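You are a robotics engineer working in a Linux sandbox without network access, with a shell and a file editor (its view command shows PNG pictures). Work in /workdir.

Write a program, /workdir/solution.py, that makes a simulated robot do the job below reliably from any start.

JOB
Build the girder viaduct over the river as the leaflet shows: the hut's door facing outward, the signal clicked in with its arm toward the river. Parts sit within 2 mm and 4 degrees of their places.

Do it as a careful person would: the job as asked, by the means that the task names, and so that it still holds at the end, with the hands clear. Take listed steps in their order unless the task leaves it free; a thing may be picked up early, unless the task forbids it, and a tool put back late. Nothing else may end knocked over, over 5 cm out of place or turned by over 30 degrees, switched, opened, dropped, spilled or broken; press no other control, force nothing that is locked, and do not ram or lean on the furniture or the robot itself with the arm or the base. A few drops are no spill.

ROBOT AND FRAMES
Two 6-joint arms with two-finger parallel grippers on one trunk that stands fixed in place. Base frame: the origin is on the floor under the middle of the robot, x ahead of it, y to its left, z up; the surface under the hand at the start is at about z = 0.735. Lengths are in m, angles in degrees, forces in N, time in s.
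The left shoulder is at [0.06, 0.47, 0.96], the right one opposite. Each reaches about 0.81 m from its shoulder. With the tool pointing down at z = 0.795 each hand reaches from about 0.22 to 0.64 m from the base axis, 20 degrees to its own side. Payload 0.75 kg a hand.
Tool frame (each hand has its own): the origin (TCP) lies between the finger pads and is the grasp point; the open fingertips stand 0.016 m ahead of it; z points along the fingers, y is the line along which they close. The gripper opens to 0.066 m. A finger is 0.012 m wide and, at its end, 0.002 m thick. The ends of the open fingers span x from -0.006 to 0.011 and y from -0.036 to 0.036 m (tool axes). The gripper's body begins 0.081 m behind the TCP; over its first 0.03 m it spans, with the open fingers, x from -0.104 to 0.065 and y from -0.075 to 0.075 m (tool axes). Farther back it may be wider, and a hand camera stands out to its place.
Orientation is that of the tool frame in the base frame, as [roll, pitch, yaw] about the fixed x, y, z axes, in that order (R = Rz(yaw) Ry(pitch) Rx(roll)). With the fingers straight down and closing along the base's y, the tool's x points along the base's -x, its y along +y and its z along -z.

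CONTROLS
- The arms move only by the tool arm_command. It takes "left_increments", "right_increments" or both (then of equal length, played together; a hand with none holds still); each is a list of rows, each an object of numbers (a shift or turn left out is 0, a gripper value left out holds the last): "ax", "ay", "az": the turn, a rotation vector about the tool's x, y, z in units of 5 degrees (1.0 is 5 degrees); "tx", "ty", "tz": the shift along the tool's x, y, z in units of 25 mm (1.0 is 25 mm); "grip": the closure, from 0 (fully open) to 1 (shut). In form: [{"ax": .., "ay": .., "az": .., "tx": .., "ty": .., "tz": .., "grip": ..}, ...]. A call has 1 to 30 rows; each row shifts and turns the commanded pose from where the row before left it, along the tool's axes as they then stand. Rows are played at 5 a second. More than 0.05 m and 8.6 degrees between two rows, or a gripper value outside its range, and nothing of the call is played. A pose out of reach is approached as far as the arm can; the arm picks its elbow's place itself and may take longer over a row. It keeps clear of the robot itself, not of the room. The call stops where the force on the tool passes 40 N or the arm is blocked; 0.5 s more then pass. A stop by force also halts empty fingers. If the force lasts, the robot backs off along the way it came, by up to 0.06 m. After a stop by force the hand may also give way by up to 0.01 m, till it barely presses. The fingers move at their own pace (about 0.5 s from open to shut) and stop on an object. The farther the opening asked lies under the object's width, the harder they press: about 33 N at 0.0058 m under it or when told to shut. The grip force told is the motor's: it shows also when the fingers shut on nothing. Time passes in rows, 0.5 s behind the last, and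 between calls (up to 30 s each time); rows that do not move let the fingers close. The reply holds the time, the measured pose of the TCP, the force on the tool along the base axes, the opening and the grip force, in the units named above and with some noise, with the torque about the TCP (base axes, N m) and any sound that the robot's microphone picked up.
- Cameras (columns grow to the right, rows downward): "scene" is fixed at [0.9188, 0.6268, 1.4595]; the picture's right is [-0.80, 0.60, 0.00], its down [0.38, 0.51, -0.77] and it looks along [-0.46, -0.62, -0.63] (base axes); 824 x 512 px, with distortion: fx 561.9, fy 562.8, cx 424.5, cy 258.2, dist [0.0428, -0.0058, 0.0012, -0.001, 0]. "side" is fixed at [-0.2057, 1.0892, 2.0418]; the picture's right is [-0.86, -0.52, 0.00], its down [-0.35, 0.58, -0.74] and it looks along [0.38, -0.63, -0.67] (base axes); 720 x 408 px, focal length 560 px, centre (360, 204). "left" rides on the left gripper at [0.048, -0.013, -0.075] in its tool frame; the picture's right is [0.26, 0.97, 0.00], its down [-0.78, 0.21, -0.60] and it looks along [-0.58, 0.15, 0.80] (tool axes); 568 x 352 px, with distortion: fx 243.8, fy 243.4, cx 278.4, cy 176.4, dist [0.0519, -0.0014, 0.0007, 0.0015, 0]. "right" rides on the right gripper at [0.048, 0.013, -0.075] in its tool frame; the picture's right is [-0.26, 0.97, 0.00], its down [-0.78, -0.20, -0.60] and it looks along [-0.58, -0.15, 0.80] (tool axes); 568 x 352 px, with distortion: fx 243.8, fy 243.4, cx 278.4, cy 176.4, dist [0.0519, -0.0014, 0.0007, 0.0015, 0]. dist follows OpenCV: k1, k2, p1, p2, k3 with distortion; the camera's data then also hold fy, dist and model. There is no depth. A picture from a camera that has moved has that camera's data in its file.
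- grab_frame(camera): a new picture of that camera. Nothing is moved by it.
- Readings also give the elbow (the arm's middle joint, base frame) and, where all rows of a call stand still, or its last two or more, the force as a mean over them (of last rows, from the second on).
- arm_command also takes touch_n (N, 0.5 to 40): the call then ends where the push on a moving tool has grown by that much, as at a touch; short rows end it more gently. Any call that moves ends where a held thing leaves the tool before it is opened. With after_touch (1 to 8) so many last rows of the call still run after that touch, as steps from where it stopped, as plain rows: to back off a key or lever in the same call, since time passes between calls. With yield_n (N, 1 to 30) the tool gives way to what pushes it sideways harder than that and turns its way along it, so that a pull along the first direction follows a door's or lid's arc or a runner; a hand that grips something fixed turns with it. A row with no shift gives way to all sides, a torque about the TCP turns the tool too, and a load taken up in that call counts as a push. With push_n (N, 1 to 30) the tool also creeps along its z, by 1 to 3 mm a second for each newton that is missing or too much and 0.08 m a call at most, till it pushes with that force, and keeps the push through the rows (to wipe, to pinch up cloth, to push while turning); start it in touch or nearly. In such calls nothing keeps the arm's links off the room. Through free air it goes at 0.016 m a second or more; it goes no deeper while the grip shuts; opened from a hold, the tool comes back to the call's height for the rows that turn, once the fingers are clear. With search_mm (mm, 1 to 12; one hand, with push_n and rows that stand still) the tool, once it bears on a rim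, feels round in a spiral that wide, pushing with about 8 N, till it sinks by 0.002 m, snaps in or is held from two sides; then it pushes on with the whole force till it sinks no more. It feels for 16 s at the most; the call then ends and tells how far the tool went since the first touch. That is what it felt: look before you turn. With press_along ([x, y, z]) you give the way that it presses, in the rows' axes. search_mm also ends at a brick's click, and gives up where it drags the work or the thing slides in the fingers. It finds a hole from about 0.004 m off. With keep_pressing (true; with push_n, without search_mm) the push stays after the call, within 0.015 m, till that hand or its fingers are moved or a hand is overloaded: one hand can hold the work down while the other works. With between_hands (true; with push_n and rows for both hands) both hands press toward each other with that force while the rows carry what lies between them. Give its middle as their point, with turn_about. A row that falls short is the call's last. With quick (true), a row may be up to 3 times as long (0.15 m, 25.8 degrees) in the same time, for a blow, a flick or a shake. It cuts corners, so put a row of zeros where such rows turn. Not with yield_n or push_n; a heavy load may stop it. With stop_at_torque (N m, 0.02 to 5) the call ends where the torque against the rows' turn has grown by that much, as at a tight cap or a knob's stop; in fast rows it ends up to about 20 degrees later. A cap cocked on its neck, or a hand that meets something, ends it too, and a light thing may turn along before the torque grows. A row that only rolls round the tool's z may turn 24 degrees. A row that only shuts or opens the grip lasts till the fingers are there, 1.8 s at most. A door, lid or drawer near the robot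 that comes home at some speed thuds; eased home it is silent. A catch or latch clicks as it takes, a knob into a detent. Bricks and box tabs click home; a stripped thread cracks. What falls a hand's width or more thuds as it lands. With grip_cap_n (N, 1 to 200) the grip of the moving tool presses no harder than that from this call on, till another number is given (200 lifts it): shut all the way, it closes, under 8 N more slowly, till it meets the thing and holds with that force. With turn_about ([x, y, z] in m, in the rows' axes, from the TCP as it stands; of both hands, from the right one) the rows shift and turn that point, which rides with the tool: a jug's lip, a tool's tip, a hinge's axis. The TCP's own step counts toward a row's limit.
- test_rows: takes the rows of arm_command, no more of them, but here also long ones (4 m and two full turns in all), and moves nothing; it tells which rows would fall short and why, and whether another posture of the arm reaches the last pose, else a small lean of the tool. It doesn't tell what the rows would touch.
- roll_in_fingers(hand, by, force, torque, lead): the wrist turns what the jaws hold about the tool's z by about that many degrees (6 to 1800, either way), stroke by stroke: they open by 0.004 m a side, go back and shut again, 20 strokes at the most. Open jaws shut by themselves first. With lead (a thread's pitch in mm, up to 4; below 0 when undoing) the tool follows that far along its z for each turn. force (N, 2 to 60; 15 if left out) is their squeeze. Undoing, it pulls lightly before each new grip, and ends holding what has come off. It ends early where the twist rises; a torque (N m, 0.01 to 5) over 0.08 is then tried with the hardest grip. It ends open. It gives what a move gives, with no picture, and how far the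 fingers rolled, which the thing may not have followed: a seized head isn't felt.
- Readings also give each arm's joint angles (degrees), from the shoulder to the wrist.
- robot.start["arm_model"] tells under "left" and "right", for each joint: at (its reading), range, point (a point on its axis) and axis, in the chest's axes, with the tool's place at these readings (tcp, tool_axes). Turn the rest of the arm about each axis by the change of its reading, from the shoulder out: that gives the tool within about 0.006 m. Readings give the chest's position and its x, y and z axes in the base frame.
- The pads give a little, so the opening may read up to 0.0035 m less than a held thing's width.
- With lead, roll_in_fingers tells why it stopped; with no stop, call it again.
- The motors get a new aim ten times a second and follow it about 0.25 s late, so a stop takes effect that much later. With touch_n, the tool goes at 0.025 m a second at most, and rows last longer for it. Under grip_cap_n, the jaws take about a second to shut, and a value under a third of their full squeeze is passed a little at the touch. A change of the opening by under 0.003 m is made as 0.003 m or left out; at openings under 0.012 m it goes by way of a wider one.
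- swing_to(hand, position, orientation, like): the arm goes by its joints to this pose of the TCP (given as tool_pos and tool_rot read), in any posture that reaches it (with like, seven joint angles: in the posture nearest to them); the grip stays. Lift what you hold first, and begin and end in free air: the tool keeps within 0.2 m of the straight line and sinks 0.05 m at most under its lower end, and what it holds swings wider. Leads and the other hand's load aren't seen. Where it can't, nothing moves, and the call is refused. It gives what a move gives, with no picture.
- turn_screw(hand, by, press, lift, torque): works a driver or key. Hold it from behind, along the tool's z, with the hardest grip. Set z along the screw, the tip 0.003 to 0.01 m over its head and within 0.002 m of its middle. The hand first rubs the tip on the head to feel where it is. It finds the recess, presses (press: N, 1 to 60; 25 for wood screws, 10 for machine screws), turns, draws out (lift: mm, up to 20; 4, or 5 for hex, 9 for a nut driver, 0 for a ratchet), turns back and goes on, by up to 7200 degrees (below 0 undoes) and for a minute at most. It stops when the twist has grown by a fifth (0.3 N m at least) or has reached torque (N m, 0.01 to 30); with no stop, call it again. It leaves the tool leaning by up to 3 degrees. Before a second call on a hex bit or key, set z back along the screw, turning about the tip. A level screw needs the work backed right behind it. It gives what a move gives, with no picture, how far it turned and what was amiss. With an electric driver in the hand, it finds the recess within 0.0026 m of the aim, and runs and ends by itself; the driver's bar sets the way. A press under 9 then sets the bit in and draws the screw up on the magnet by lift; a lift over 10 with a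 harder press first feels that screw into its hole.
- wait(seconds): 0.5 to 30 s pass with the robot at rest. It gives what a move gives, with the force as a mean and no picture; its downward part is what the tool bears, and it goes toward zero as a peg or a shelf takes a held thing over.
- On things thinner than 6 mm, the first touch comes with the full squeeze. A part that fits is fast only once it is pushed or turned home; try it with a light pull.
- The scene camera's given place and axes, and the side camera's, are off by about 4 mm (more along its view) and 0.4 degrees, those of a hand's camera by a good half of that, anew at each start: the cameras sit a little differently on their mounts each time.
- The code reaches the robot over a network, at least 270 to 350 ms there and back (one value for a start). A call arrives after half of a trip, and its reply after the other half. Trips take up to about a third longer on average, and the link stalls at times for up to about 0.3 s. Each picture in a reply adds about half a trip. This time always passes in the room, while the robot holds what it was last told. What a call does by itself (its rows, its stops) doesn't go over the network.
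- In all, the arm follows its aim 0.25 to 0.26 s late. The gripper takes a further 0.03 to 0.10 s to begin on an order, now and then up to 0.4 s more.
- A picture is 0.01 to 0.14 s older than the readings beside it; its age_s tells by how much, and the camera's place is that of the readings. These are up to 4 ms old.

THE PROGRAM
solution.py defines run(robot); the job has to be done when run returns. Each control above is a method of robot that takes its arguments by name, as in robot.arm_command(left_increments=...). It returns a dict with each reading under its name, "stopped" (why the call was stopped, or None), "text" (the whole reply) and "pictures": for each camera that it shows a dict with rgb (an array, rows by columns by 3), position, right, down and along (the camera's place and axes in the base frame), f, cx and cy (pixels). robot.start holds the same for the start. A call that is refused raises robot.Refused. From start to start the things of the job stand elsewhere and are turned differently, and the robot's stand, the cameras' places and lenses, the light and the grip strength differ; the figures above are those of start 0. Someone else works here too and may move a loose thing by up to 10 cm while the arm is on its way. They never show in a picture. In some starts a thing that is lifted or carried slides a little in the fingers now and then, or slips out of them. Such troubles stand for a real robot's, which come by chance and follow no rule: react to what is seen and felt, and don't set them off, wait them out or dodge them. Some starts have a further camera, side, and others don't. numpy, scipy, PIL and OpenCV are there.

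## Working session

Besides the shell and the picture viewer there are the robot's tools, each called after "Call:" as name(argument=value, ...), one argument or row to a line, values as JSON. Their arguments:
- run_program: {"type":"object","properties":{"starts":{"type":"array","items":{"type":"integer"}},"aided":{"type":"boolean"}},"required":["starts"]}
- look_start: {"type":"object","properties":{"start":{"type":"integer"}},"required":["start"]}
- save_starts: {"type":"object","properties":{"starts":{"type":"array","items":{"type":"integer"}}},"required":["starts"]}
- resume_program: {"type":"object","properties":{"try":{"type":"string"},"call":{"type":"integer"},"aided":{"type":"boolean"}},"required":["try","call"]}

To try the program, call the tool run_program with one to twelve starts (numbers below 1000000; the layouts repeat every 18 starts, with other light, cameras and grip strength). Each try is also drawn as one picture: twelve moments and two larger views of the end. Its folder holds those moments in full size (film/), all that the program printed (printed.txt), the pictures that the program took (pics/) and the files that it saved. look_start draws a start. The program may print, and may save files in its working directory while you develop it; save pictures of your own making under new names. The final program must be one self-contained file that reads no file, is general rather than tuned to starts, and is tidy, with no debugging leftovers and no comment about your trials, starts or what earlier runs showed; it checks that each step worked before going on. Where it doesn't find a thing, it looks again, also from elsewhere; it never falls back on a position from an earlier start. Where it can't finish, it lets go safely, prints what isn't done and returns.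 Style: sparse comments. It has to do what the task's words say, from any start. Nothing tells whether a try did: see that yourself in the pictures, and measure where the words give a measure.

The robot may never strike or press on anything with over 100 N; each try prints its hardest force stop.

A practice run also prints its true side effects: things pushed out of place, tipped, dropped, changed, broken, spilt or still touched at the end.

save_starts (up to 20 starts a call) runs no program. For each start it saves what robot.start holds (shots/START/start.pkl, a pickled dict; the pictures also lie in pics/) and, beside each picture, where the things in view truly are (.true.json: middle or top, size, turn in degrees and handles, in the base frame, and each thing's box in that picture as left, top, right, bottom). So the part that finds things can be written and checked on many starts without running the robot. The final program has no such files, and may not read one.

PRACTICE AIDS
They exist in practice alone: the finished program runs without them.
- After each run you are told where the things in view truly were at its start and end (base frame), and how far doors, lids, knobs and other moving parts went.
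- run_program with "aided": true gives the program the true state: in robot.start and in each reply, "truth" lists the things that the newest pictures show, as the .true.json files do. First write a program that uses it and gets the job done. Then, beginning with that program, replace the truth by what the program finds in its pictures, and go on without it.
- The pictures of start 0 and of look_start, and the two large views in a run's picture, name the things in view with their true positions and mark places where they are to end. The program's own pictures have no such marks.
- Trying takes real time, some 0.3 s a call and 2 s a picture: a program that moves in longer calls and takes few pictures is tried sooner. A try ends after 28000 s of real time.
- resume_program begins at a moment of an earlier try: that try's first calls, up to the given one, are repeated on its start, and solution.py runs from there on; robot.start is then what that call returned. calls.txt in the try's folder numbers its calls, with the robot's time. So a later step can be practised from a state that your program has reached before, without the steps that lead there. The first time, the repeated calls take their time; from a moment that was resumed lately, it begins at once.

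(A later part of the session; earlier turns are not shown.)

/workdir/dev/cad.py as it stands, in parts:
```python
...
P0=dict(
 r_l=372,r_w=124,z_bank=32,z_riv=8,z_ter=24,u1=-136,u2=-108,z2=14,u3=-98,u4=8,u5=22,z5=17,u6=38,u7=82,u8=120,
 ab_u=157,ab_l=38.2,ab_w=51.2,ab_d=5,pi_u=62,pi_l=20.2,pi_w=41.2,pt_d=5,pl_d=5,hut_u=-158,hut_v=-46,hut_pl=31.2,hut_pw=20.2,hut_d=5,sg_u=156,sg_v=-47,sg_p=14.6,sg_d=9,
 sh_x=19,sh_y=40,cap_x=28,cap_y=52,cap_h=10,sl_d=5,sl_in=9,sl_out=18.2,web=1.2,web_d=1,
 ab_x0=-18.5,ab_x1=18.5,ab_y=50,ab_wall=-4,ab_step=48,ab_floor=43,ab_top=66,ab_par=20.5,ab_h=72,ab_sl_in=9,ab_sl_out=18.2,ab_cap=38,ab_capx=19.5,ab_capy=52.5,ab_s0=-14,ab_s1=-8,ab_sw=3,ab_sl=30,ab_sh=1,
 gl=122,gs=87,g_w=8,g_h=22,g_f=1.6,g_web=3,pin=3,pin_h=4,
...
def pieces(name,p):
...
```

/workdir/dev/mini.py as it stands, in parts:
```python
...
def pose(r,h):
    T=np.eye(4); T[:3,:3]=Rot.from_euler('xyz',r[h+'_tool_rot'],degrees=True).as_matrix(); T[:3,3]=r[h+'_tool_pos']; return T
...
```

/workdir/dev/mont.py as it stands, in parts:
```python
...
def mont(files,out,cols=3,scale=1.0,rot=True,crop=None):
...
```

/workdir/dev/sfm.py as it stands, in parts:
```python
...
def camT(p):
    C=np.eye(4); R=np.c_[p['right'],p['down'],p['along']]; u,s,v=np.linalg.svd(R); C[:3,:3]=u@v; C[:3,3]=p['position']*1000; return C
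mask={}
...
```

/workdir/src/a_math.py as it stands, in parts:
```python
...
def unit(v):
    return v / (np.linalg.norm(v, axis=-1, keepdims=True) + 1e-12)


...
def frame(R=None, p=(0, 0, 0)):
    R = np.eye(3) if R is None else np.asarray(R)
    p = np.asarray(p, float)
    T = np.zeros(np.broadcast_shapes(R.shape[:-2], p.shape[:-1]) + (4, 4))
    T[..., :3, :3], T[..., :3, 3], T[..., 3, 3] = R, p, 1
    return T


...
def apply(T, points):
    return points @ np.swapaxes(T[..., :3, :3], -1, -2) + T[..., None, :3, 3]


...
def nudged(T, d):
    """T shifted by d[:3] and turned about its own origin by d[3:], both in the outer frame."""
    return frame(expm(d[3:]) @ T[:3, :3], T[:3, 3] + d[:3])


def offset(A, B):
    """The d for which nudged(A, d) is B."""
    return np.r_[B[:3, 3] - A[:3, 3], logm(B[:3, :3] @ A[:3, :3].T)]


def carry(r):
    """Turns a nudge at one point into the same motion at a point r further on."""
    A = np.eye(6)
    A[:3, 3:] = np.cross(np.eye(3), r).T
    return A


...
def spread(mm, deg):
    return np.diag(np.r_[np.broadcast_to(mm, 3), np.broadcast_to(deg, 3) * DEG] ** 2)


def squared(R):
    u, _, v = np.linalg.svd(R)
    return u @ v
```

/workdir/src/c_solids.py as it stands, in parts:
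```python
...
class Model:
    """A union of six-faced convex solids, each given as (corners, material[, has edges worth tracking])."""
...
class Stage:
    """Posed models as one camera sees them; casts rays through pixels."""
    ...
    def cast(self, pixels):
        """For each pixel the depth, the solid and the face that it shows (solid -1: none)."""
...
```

View /workdir/dev/a.png

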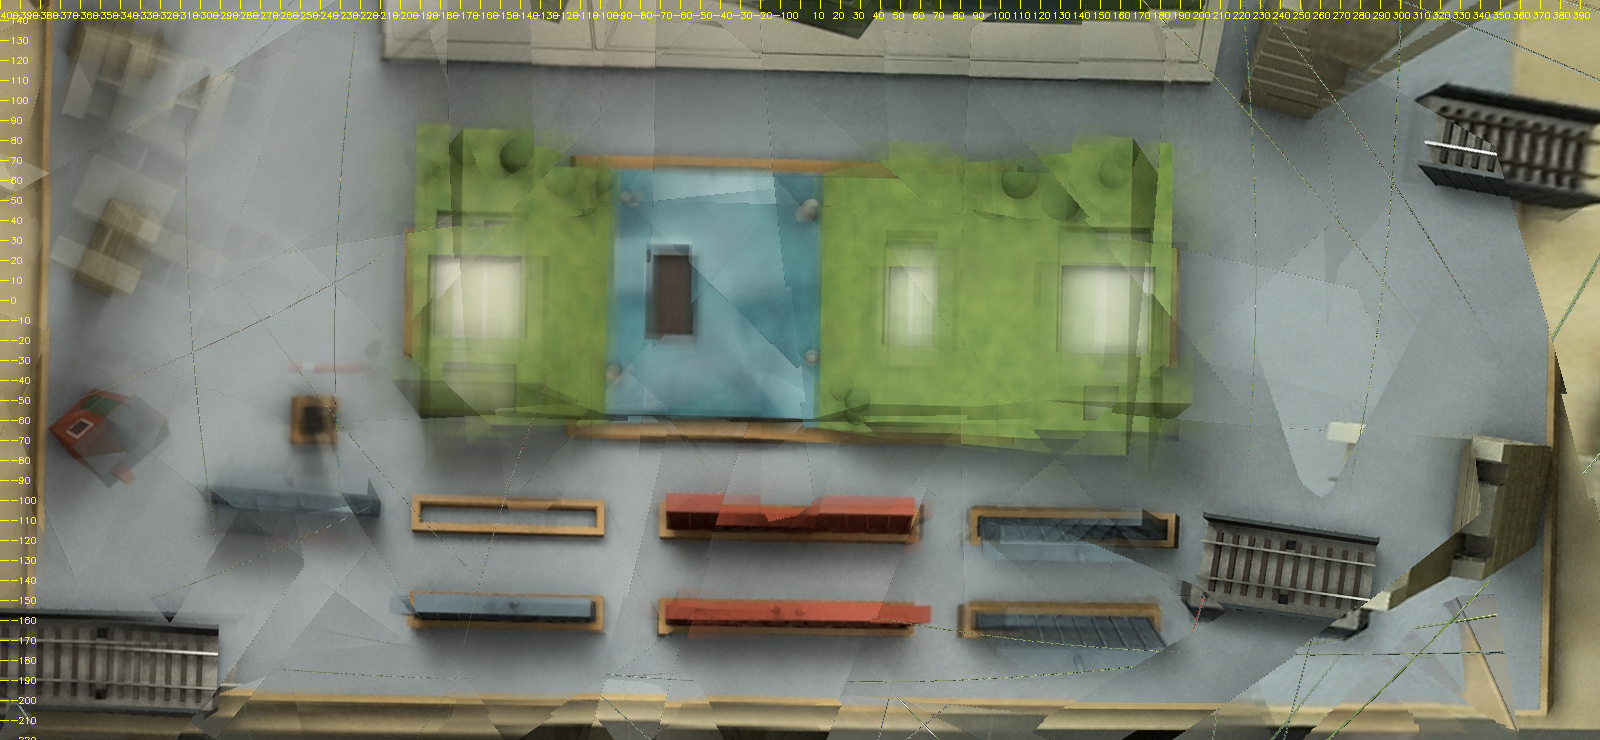

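```bash
cd /workdir; cat > src/b_tones.py <<'E'


# ---------------------------------------------------------------- materials

COLOURS = {  # as they look from above, beside a mat of this grey
    "mat": (128, 133, 140), "wood": (165, 118, 66), "table": (170, 150, 108), "card": (190, 188, 178),
    "grass": (110, 138, 55), "bush": (62, 88, 40), "water": (55, 105, 122), "plaster": (205, 203, 190),
    "mud": (72, 64, 60), "stone": (150, 135, 102), "cap": (178, 170, 145), "red": (160, 62, 46),
    "blue": (88, 108, 122), "ballast": (112, 108, 100), "sleeper": (68, 58, 52), "rail": (150, 145, 135),
    "iron": (52, 57, 62), "black": (35, 35, 36), "brick": (140, 66, 50), "slate": (68, 72, 72),
    "door": (45, 80, 50), "white": (215, 213, 205), "finger": (48, 48, 50),
}
MATERIALS = list(COLOURS)
SIDE_SHADE = -0.5


def tone_of(rgb):
    """Log brightness, redness and blueness: differences of these hardly depend on the light."""
    r, g, b = np.moveaxis(np.log(np.maximum(rgb, 0) + np.float32(10)), -1, 0)
    return np.stack([0.3 * r + 0.5 * g + 0.2 * b, r - g, b - g], -1)


TONES = tone_of(np.array(list(COLOURS.values()), float))
E
cat > src/e_view.py <<'E'


# ---------------------------------------------------------------- pictures and edges

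BINS = 8
CHANNELS = np.array([[0.3, 0.5, 0.2], [0.9, -0.9, 0.0], [-0.3, -0.3, 0.6]], np.float32)


def given_pose(picture):
    return frame(squared(np.c_[picture["right"], picture["down"], picture["along"]]),
                 np.array(picture["position"]) * 1000)


class View:
    """An undistorted picture with the pose of its camera."""

    def __init__(self, picture, pose=None):
        rgb = np.asarray(picture["rgb"])
        self.pose = given_pose(picture) if pose is None else pose
        self.f = picture["f"]
        self.centre = np.array([picture["cx"], picture["cy"]]) - 0.5
        self.size = np.array(rgb.shape[1::-1])
        given = np.array([[self.f, 0, self.centre[0]], [0, picture.get("fy", self.f), self.centre[1]], [0, 0, 1]])
        ideal = given.copy()
        ideal[1, 1] = self.f
        u, v = cv2.initUndistortRectifyMap(given, np.array(picture.get("dist", np.zeros(5)), float), None, ideal,
                                           tuple(map(int, self.size)), cv2.CV_32FC1)
        self.rgb = cv2.remap(rgb.astype(np.float32), u, v, cv2.INTER_CUBIC, borderMode=cv2.BORDER_REPLICATE)
        self.valid = (u > 3) & (u < self.size[0] - 4) & (v > 4) & (v < self.size[1] - 4)
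        self.distances, self.maps = None, {}

    def rays(self, pixels):
        return np.c_[(pixels - self.centre) / self.f, np.ones(len(pixels))]

    def project(self, points):
        local = (points - self.pose[:3, 3]) @ self.pose[:3, :3]
        depth = local[..., 2]
        return local[..., :2] / np.maximum(depth, 1e-3)[..., None] * self.f + self.centre, depth

    def index(self, pixels):
        """Rows and columns of these pixels, kept within the picture."""
        return (np.clip(pixels[..., 1] + 0.5, 0, self.size[1] - 1).astype(int),
                np.clip(pixels[..., 0] + 0.5, 0, self.size[0] - 1).astype(int))

    def shows(self, pixels):
        return self.valid[self.index(pixels)]

    def colours(self, pixels):
        flat = pixels.reshape(len(pixels), -1, 2).astype(np.float32)
        return cv2.remap(self.rgb, flat, None, cv2.INTER_LINEAR,
                         borderMode=cv2.BORDER_REPLICATE).reshape(pixels.shape[:-1] + (3,))

    def edge_map(self, width):
        """For each direction, how near each pixel is to an edge, less what clutter gives by chance."""
        if self.distances is None:
            smooth = cv2.GaussianBlur(self.rgb, (0, 0), 0.7) @ CHANNELS.T
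            gain = 110 / (cv2.GaussianBlur(smooth[..., 0], (0, 0), 2) + 25)[..., None]
            gx, gy = (cv2.Sobel(smooth, cv2.CV_32F, *d) * gain for d in ((1, 0), (0, 1)))
            angle = 0.5 * np.arctan2(2 * (gx * gy).sum(2), (gx * gx - gy * gy).sum(2))
            size = np.sqrt((gx * gx + gy * gy).sum(2))
            edge = cv2.Canny((size * np.cos(angle)).astype(np.int16), (size * np.sin(angle)).astype(np.int16),
                             20, 42, L2gradient=True) > 0
            edge &= self.valid
            turn = angle / np.pi * BINS
            self.distances = np.array([cv2.distanceTransform(
                (~(edge & (np.abs((turn - k + BINS / 2) % BINS - BINS / 2) < 0.95))).astype(np.uint8), cv2.DIST_L2, 3)
                for k in range(BINS)]).clip(0, 60)
        if width not in self.maps:
            near = np.exp(self.distances ** 2 * np.float32(-0.5 / width ** 2))
            span = int(6 * width + 9)
            self.maps[width] = np.array([m - 0.7 * cv2.blur(m, (span, span)) for m in near]) * self.valid
        return self.maps[width]


class Edges:
    """The points on a posed model's edges that a view should show."""

    def __init__(self, stage, model, T, gap=3.5):
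        view = self.view = stage.view
        X = apply(T, model.points)
        pixel, depth = view.project(X)
        tangent = view.project(X + 0.05 * model.along @ T[:3, :3].T)[0] - pixel
        scale = np.linalg.norm(tangent, axis=1) / 0.05 + 1e-6
        stride = np.ceil(gap / (scale * model.step)).astype(int)
        k = np.nonzero((depth > 20) & view.shows(pixel) & (model.rank % stride == stride // 2)
                       & (model.to_end * scale > 1.2))[0]
        normal = unit(tangent[k] @ [[0, 1], [-1, 0]])
        taps = pixel[k] + np.array([0, -0.9, 0.9, -2.4, 2.4])[:, None, None] * normal
        hit, solid, side = stage.cast(taps.reshape(-1, 2))
        hit, tones = hit.reshape(5, -1), stage.tones(solid, side).reshape(5, -1, 3)
        known = solid.reshape(5, -1) >= 0
        clear = (hit[0] > depth[k] - 0.4) & (hit[1:].min(0) > depth[k] * 0.955 - 2)
        clean = (np.abs(tones[1] - tones[3]).max(1) < 0.03) & (np.abs(tones[2] - tones[4]).max(1) < 0.03)
        face = np.where(solid >= 0, solid * 6 + side, -1).reshape(5, -1)
        crease = (face[1] != face[2])
        ok = clear & crease
        k = self.index = k[ok]
        self.points, self.pixel, self.normal, self.depth = X[k], pixel[k], normal[ok], depth[k]
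        self.line = model.line[k]
        self.step = (tones[2] - tones[1])[ok]
        self.known = (known[1] & known[2])[ok]
        self.clean = clean[ok]
        self.contrast = np.where(self.known, np.clip(np.linalg.norm(self.step * (1, 2, 2), axis=1) / 0.3, 0.3, 1), 0.7)
        self.bin = np.round(np.arctan2(self.normal[:, 1], self.normal[:, 0]) / np.pi * BINS).astype(int) % BINS
        slope = np.c_[self.normal, -(self.normal * (self.pixel - view.centre)).sum(1) / view.f]
        pull = slope * (view.f / self.depth)[:, None] @ view.pose[:3, :3].T
        self.jacobian = np.c_[pull, np.cross(self.points - T[:3, 3], pull)]

    def __len__(self):
        return len(self.index)

    def measure(self, reach):
        """Finds up to three likely edges across each point: their offsets in pixels, and their credit."""
        self.found, self.credit = np.zeros((2, len(self), 3))
        if not len(self):
            return self
        s = np.arange(-reach - 2, reach + 2.1, 0.5)
        across = self.pixel[:, None] + s[:, None] * self.normal[:, None]
        tangent = self.normal[:, None] @ [[0, 1], [-1, 0]]
        profile = sum(self.view.colours(across + a * tangent) for a in (-1.2, 0, 1.2)) / 3
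        slope = (profile[:, 3:-1] + 0.7 * profile[:, 4:] - profile[:, 1:-3] - 0.7 * profile[:, :-4]) @ CHANNELS.T
        size = np.linalg.norm(slope, axis=2)
        before, at, after = size[:, 1:-3], size[:, 2:-2], size[:, 3:-1]
        where = s[4:-4] + 0.25 * (before - after) / np.minimum(before + after - 2 * at, -1e-6)
        tone = tone_of(profile)
        step = tone[:, 7:-1] - tone[:, 1:-7]
        strength = (at / (profile[:, 4:-4].mean(2) + 25) / 0.07) ** 2
        wanted = 0.8 * self.step[:, None]
        slack = np.array([0.25, 0.06, 0.07]) + 0.45 * np.abs(wanted) + 0.1 * np.abs(step[..., :1])
        agree = np.where(self.known[:, None], np.exp(-0.3 * (((step - wanted) / slack) ** 2).sum(2)), 0.6)
        credit = (at >= before) * (at > after) * strength / (1 + strength) * (0.08 + 0.92 * agree)
        credit *= self.view.shows(across[:, 4:-4])
        best = np.argsort(-credit, 1)[:, :3]
        self.credit = np.take_along_axis(credit, best, 1)
        self.found = np.take_along_axis(where, best, 1) * (self.credit > 0)
        return self

    def match(self, shift, width):
        """Weight and mean offset of the found edges, given how far each point is thought to have moved."""
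        odds = self.credit * np.exp(-0.5 * ((self.found - shift[:, None]) / width) ** 2)
        total = odds.sum(1)
        return total / (total + 0.15), (odds * self.found).sum(1) / (total + 1e-12)

    def information(self, shift, width):
        """Weights for a least-squares fit; the points of one edge share their errors."""
        weight, target = self.match(shift, width)
        count = np.bincount(self.line, weight, 1)[self.line]
        shared = 0.12 ** 2 + (0.08 * self.view.f / self.depth) ** 2 + np.where(self.clean, 0, 0.3 ** 2)
        return weight / (0.3 * width ** 2 + 0.05 + 0.5 * count * shared), target

    def support(self, shift=None, width=0.8):
        """The share of the expected edges that is there."""
        weight = self.match(np.zeros(len(self)) if shift is None else shift, width)[0]
        return weight @ self.contrast / (self.contrast.sum() + 2)


def sweep(groups, origin, cov, rng, count=700):
    """Random search for the nudge about origin that best lays edge points on the pictures' edges."""
    root = np.linalg.cholesky(cov + 1e-12 * np.eye(6))
    sets, wander = [], []
    for e in groups:
        if len(e):
            k = rng.permutation(len(e))[:max(8, int(330 * len(e) / sum(map(len, groups))))]
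            arm = e.points[k] - origin
            moved = e.points[k] + 0.01 * (root.T[:, None, :3] + np.cross(root.T[:, None, 3:], arm))
            slope = ((e.view.project(moved)[0] - e.pixel[k]) / 0.01).reshape(6, -1).astype(np.float32)
            sets.append((e, k, slope))
            wander.append(slope)
    wander = np.concatenate(wander, 1)
    metric = 2 * wander @ wander.T / wander.shape[1]
    mass = sum(e.contrast[k].sum() for e, k, _ in sets)
    tries = rng.standard_normal((3 * count, 6)) * 1.2
    tries[0] = 0
    widths = [w for w in (6, 6, 3, 3) if np.trace(metric) > 1.5 * w * w] + [1.5, 1.5, 1.5]
    for n, width in enumerate(widths):
        score = -0.002 * (tries ** 2).sum(1)
        for e, k, slope in sets:
            rows, cols = e.view.index(e.pixel[k].astype(np.float32) + (tries.astype(np.float32) @ slope).reshape(len(tries), -1, 2))
            score += e.view.edge_map(width)[e.bin[k], rows, cols] @ e.contrast[k] / mass
        order = np.argsort(-score)[:250]
        peaks = [order[0]]
        for i in order:
            d = tries[peaks] - tries[i]
            if len(peaks) < 14 and np.einsum("ni,ij,nj->n", d, metric, d).min() > (0.9 * width) ** 2:
                peaks.append(i)
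        if n == len(widths) - 1:
            return tries[peaks] @ root.T, score[peaks]
        jitter = np.linalg.cholesky(np.linalg.inv(1.5 * np.eye(6) + metric / (0.55 * width) ** 2))
        parents = np.array(peaks)[(rng.random(count) ** 2 * len(peaks)).astype(int)]
        tries = np.r_[tries[peaks], tries[parents] + rng.standard_normal((count, 6)) @ jitter.T * rng.uniform(0.3, 1.2, (count, 1))]
E
cat > dev/ba.py <<'E'
import sys,pickle,os,time
D='/workdir/'
for f in ('a_math','b_tones','c_solids','e_view'): exec(open(D+f'src/{f}.py').read())
exec(open(D+'dev/cad.py').read())
np.set_printoptions(suppress=True,precision=2,linewidth=170)
V=pickle.load(open(D+'runs/005_start8/views.pkl','rb'))[:95]
Rs,ts,_,ci,_,_,e_,mask=pickle.load(open(D+'dev/sfm.pkl','rb')); nin=np.bincount(ci[e_<1],minlength=95)
def at(x,y,yaw): return frame(rot(2,yaw*DEG),(x,y,744))
names=['river','board','tall','low','abut','abut','lgird','lgird','sgird','sgird','sgird','sgird','ldeck','sdeck','sdeck','hut','signal']
if os.path.exists(D+'dev/ba.pkl'):
    p,cams,poses,okv=pickle.load(open(D+'dev/ba.pkl','rb')); p={k:p.get(k,v) for k,v in P0.items()}
else:
    p=dict(P0); okv=nin>25
    poses=[at(455,-50,-90),at(455,-50,-90),at(475,296,-113),at(576,294,-16),at(585,-300,-103),at(366,-407,82),at(295,-50,-90),at(343,-50,-90),at(295,90,-90),at(295,-190,-90),at(348,198,-93),at(343,-190,-90),at(266,294,-91),at(322,-297,83),at(540,-412,81),at(385,308,132),at(390,198,-90)]
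    Fx=frame(None,(455,-50,744))@frame(rot(2,.85*DEG)@rot(0,-.5*DEG))@frame(None,(-456,46,-745))
    cams=[Fx@frame(R,t) for R,t in zip(Rs,ts)]
views=[View(v[2],c) for v,c in zip(V,cams)]
for v,w in zip(V,views): w.valid&=cv2.erode(mask[v[1]],np.ones((3,3)))>0
def models(): return {n:Model(pieces(n,p)) for n in set(names)}
def save(): pickle.dump((p,[v.pose for v in views],poses,okv),open(D+'dev/ba.pkl','wb'))
def alledges(v,M,reach=None):
    st=Stage(v,[(M[n],T) for n,T in zip(names,poses)]); E=[Edges(st,M[n],T) for n,T in zip(names,poses)]
    return [e.measure(reach) for e in E] if reach else E
def locate(i,M,cov):
    v=views[i]; E=alledges(v,M); rng=np.random.default_rng(i); base=v.pose.copy(); best=(-1,None)
    for d in sweep(E,base[:3,3],cov,rng,1500)[0][:3]:
        v.pose=nudged(base,-d)
        for reach,ws in((4,(2,1.3)),(2.5,(1,.7))):
            E=alledges(v,M,reach); x=np.zeros(6); Js=[-e.jacobian@carry(T[:3,3]-v.pose[:3,3]) for e,T in zip(E,poses)]
            for w in ws*2:
                H=np.linalg.inv(cov); b=np.zeros(6)
                for e,J in zip(E,Js): wt,tg=e.information(J@x,w); H=H+J.T@(J*wt[:,None]); b+=J.T@(wt*tg)
                x=np.linalg.solve(H,b)
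            v.pose=nudged(v.pose,x)
        s=sum(e.support(J@x)*len(e) for e,J in zip(E,Js))/sum(map(len,E))
        if s>best[0]: best=(s,v.pose)
    v.pose=best[1]; v.maps={}; v.distances=None; return best[0]
def draw(v,E,box=None,s=4):
    x0,y0,x1,y1=box; im=cv2.resize(v.rgb[y0:y1,x0:x1],None,fx=s,fy=s,interpolation=cv2.INTER_CUBIC); im=(255*(im.clip(0,255)/255)**.75).astype(np.uint8)
    for e in E:
        for q,c in zip(e.pixel,e.clean): cv2.circle(im,tuple(((q-(x0,y0)+.5)*s*4-2).astype(int)),5,(255,0,255) if c else (0,255,255),-1,cv2.LINE_AA,2)
    return im
def closeups(items,out,cols=4,size=400):
    M=models(); ims=[]
    for i,k,*c in items:
        v=views[i]; m=M[names[k]]; q=v.project(apply(poses[k],box(*c[0]) if c else m.solids.reshape(-1,3)))[0]; lo,hi=q.min(0),q.max(0); r=int(min(max(hi-lo)/2+6,175)); c=((lo+hi)/2).astype(int).clip(r,v.size-r)
        st=Stage(v,[(M[n],T) for n,T in zip(names,poses)]); E=[Edges(st,M[n],T,2.5) for n,T in zip(names,poses)]
        ims.append(cv2.resize(draw(v,E,(c[0]-r,c[1]-r,c[0]+r,c[1]+r),size/2/r),(size,size)))
    from mont import mont; mont(ims,out,cols)
def bundle(free,ws,reach,sd=1.5,tilt=.02):
    M=models(); keys=list(free); dV={}
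    for n in M:
        dV[n]=np.array([(np.array([x[0] for x in pieces(n,{**p,k:p[k]+.01})])-M[n].solids)/.01 for k in keys]).reshape((len(keys),)+M[n].solids.shape)
    ids=np.nonzero(okv)[0]; nb=len(poses)*6; N=nb+len(keys); data=[]
    for i in ids:
        v=views[i]; rows=[]
        for k,e in enumerate(alledges(v,M,reach)):
            if not len(e): continue
            J=np.zeros((len(e),6+N),np.float32); J[:,:6]=-e.jacobian@carry(poses[k][:3,3]-v.pose[:3,3]); J[:,6+6*k:12+6*k]=e.jacobian
            src=M[names[k]].source[e.index]; s,a,b=src[:,:3].astype(int).T; t=src[:,3:4]; d=dV[names[k]]
            J[:,6+nb:]=np.einsum('pnk,nk->np',d[:,s,a]*(1-t)+d[:,s,b]*t,e.jacobian[:,:3]@poses[k][:3,:3]); rows.append((e,J))
        data.append(rows)
    x=np.zeros(N); xc=np.zeros((len(ids),6))
    pw=np.r_[np.concatenate([1/np.diag(spread((3,3,.02),(tilt,tilt,3))) if k else np.full(6,1e9) for k in range(len(poses))]),np.full(len(keys),1/sd**2)]
    for w in ws:
        H=np.diag(pw); b=np.zeros(N); back=[]; res=[]
        for c,rows in zip(xc,data):
            A=np.zeros((6+N,6+N)); g=np.zeros(6+N); A[:6,:6]=np.linalg.inv(spread(3,2))
            for e,J in rows:
                sh=J@np.r_[c,x]; wt,tg=e.information(sh,w); A+=J.T@(J*wt[:,None]).astype(np.float32); g+=J.T@(wt*tg); res.append((tg-sh)[(e.match(sh,w)[0]>.6)&e.clean])
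            K=np.linalg.inv(A[:6,:6]); H+=A[6:,6:]-A[6:,:6]@K@A[:6,6:]; b+=g[6:]-A[6:,:6]@K@g[:6]; back.append((K,A[:6,6:],g[:6]))
        x=np.linalg.solve(H,b); xc=np.array([K@(g-B@x) for K,B,g in back])
    for i,c in zip(ids,xc): views[i].pose=nudged(views[i].pose,c)
    for k in range(len(poses)): poses[k]=nudged(poses[k],x[6*k:6*k+6])
    for k,d in zip(keys,x[nb:]): p[k]=float(p[k]+d)
    r=np.concatenate(res); print('n',len(r),'rms',r.std().round(3),'mad',(np.median(abs(r))*1.48).round(3))
    return dict(zip(keys,np.sqrt(np.diag(np.linalg.inv(H)))[nb:]))
E
cd dev; cat > /tmp/t.py <<'E'
exec(open('/workdir/dev/ba.py').read())
M=models(); print({n:len(m.points) for n,m in M.items()}); t=time.time()
for h in HANDS:
    g=[i for i in range(95) if V[i][1]==h and nin[i]>25]
    for i in range(95):
        if V[i][1]==h and nin[i]<=25:
            j=min(g,key=lambda j:abs(j-i)); views[i].pose=nudged(given_pose(V[i][2]),offset(given_pose(V[j][2]),views[j].pose))
S=np.array([locate(i,M,spread(2.5,.7) if nin[i]>25 else spread(4,1.6)) for i in range(95)]); print(S,time.time()-t)
okv=S>.3; save()
sys.path.insert(0,'/workdir/dev'); closeups([(1,2),(2,2),(63,5),(64,5),(65,5),(16,15),(26,16),(69,13),(71,13),(76,11),(44,6),(53,0)],'/workdir/dev/a.png')
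E
python3 /tmp/t.py
```

```text
{'board': 12132, 'hut': 417, 'abut': 970, 'sdeck': 1672, 'sgird': 612, 'river': 3783, 'lgird': 796, 'low': 736, 'tall': 780, 'ldeck': 2264, 'signal': 452}
[0.64 0.61 0.62 0.63 0.69 0.7  0.62 0.6  0.6  0.64 0.68 0.66 0.66 0.67 0.69 0.61 0.62 0.62 0.67 0.62 0.68 0.62 0.57 0.58 0.61 0.57 0.54 0.61 0.64 0.63 0.57 0.58 0.62
 0.53 0.62 0.75 0.62 0.53 0.57 0.62 0.54 0.53 0.63 0.53 0.61 0.56 0.58 0.54 0.48 0.6  0.58 0.6  0.58 0.57 0.49 0.55 0.53 0.57 0.5  0.51 0.59 0.61 0.59 0.65 0.63 0.65
 0.61 0.59 0.63 0.63 0.6  0.62 0.6  0.63 0.61 0.58 0.6  0.56 0.56 0.6  0.66 0.62 0.64 0.61 0.59 0.62 0.67 0.59 0.59 0.57 0.57 0.52 0.62 0.62 0.58] 43.15289926528931
```

View /workdir/dev/a.png

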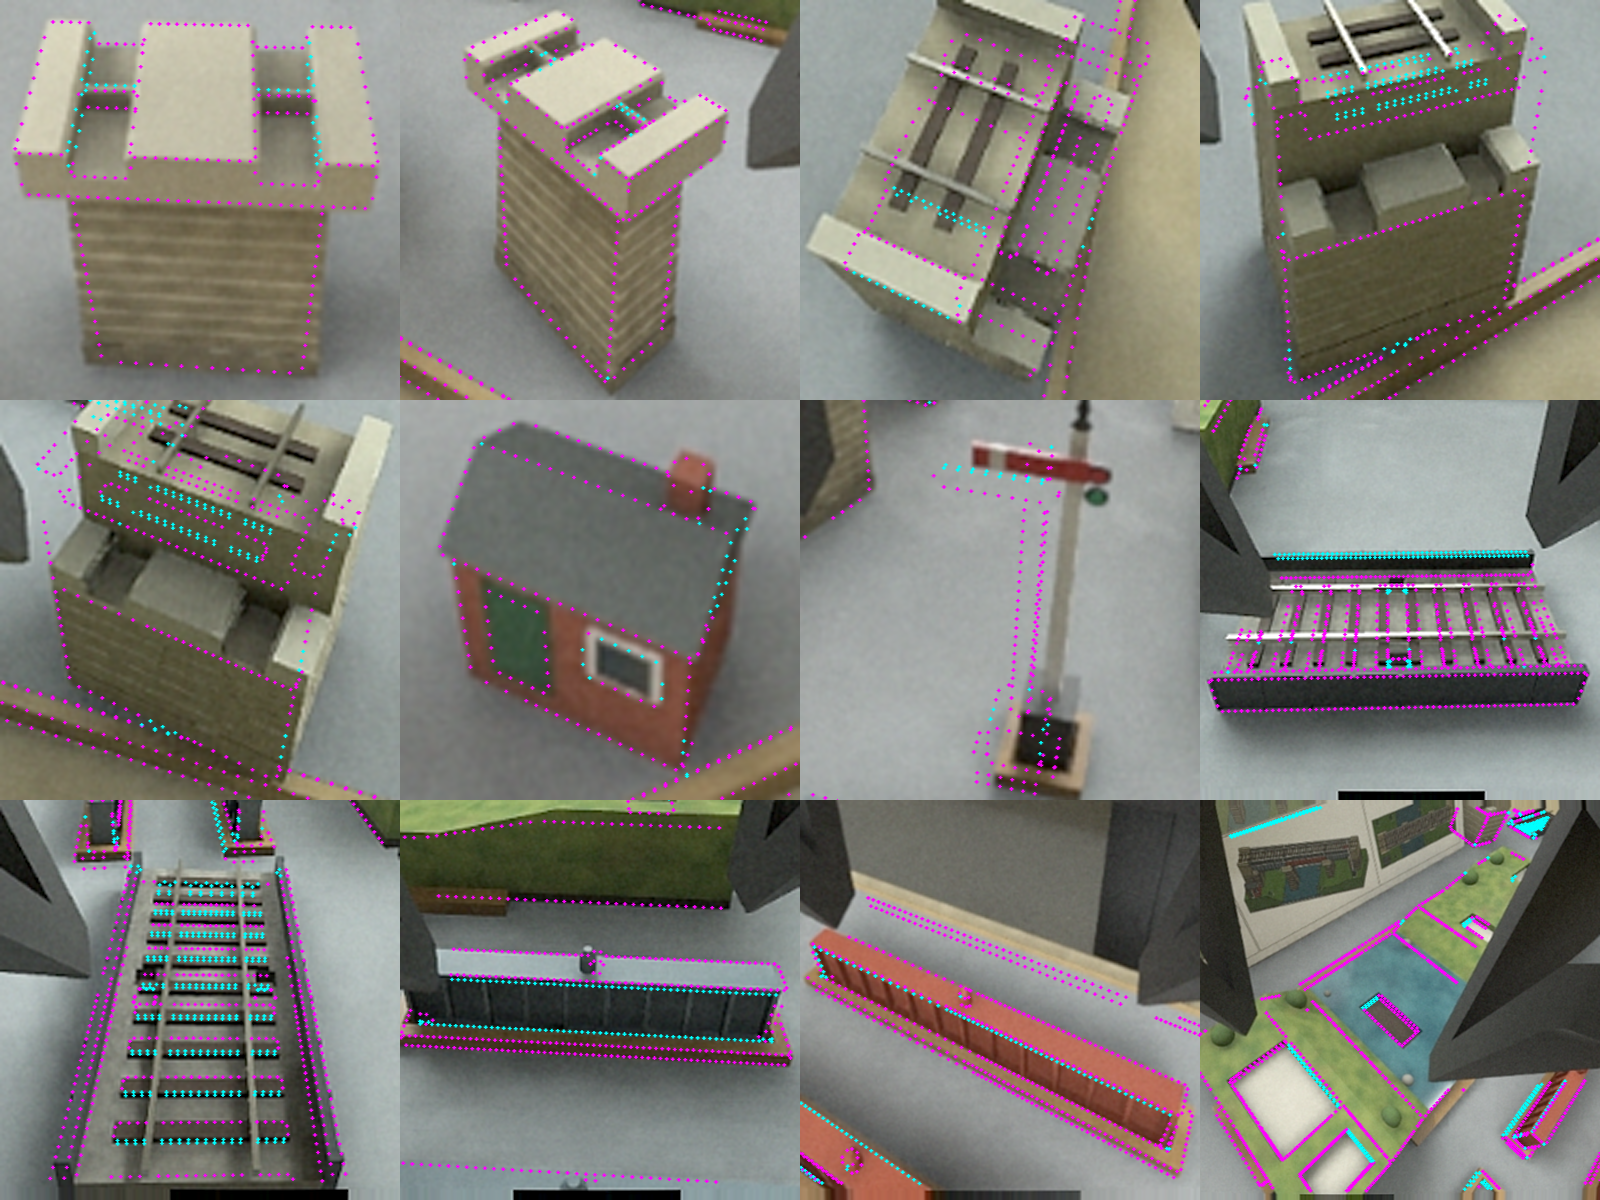

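```bash
cd /workdir; ls -la . src dev runs; wc -l src/*.py dev/*.py
```

```text
.:
total 44
drwxr-xr-x  8 agent agent 4096 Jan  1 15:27 .
drwxr-xr-x 22 root  root  4096 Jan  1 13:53 ..
drwxr-xr-x  2 agent agent 4096 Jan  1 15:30 dev
drwxr-xr-x  2 agent agent 4096 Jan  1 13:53 pics
drwxr-xr-x  9 agent agent 4096 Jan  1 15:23 runs
drwxr-xr-x 20 agent agent 4096 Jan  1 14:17 shots
-rw-r--r--  1 agent agent 6973 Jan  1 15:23 solution.py
drwxr-xr-x  2 agent agent 4096 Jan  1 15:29 src
drwxr-xr-x  3 agent agent 4096 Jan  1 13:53 start0

dev:
total 14768
drwxr-xr-x 2 agent agent    4096 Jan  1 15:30 .
drwxr-xr-x 8 agent agent    4096 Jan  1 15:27 ..
-rw-r--r-- 1 agent agent 2214710 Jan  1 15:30 a.png
-rw-r--r-- 1 agent agent 1338708 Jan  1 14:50 b.png
-rw-r--r-- 1 agent agent   19730 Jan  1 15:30 ba.pkl
-rw-r--r-- 1 agent agent    5369 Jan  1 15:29 ba.py
-rw-r--r-- 1 agent agent    5812 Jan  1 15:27 cad.py
-rw-r--r-- 1 agent agent 3579137 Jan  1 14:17 m0.png
-rw-r--r-- 1 agent agent 3722520 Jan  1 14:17 m1.png
-rw-r--r-- 1 agent agent 3533989 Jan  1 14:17 m2.png
-rw-r--r-- 1 agent agent    4349 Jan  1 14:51 mask.png
-rw-r--r-- 1 agent agent    6023 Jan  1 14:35 mini.py
-rw-r--r-- 1 agent agent     579 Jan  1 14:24 mont.py
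-rw-r--r-- 1 agent agent    1491 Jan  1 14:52 ortho.py
-rw-r--r-- 1 agent agent  643830 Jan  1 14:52 sfm.pkl
-rw-r--r-- 1 agent agent    4133 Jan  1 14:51 sfm.py
-rw-r--r-- 1 agent agent     821 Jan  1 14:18 show.py

runs:
total 36
drwxr-xr-x 9 agent agent 4096 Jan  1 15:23 .
drwxr-xr-x 8 agent agent 4096 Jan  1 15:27 ..
drwxr-xr-x 4 agent agent 4096 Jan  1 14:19 002_start8
drwxr-xr-x 4 agent agent 4096 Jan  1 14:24 003_start8
drwxr-xr-x 4 agent agent 4096 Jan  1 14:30 004_start8
drwxr-xr-x 4 agent agent 4096 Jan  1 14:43 005_start8
drwxr-xr-x 4 agent agent 4096 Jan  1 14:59 006_start8
drwxr-xr-x 4 agent agent 4096 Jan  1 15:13 007_start8
drwxr-xr-x 4 agent agent 4096 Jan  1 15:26 008_start8

src:
total 36
drwxr-xr-x 2 agent agent  4096 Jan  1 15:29 .
drwxr-xr-x 8 agent agent  4096 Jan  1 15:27 ..
-rw-r--r-- 1 agent agent  2172 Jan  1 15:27 a_math.py
-rw-r--r-- 1 agent agent  1097 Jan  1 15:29 b_tones.py
-rw-r--r-- 1 agent agent  6928 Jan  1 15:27 c_solids.py
-rw-r--r-- 1 agent agent 10305 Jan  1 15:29 e_view.py
   89 src/a_math.py
   23 src/b_tones.py
  144 src/c_solids.py
  190 src/e_view.py
   77 dev/ba.py
   58 dev/cad.py
  104 dev/mini.py
   10 dev/mont.py
   18 dev/ortho.py
   63 dev/sfm.py
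   19 dev/show.py
  795 total
```

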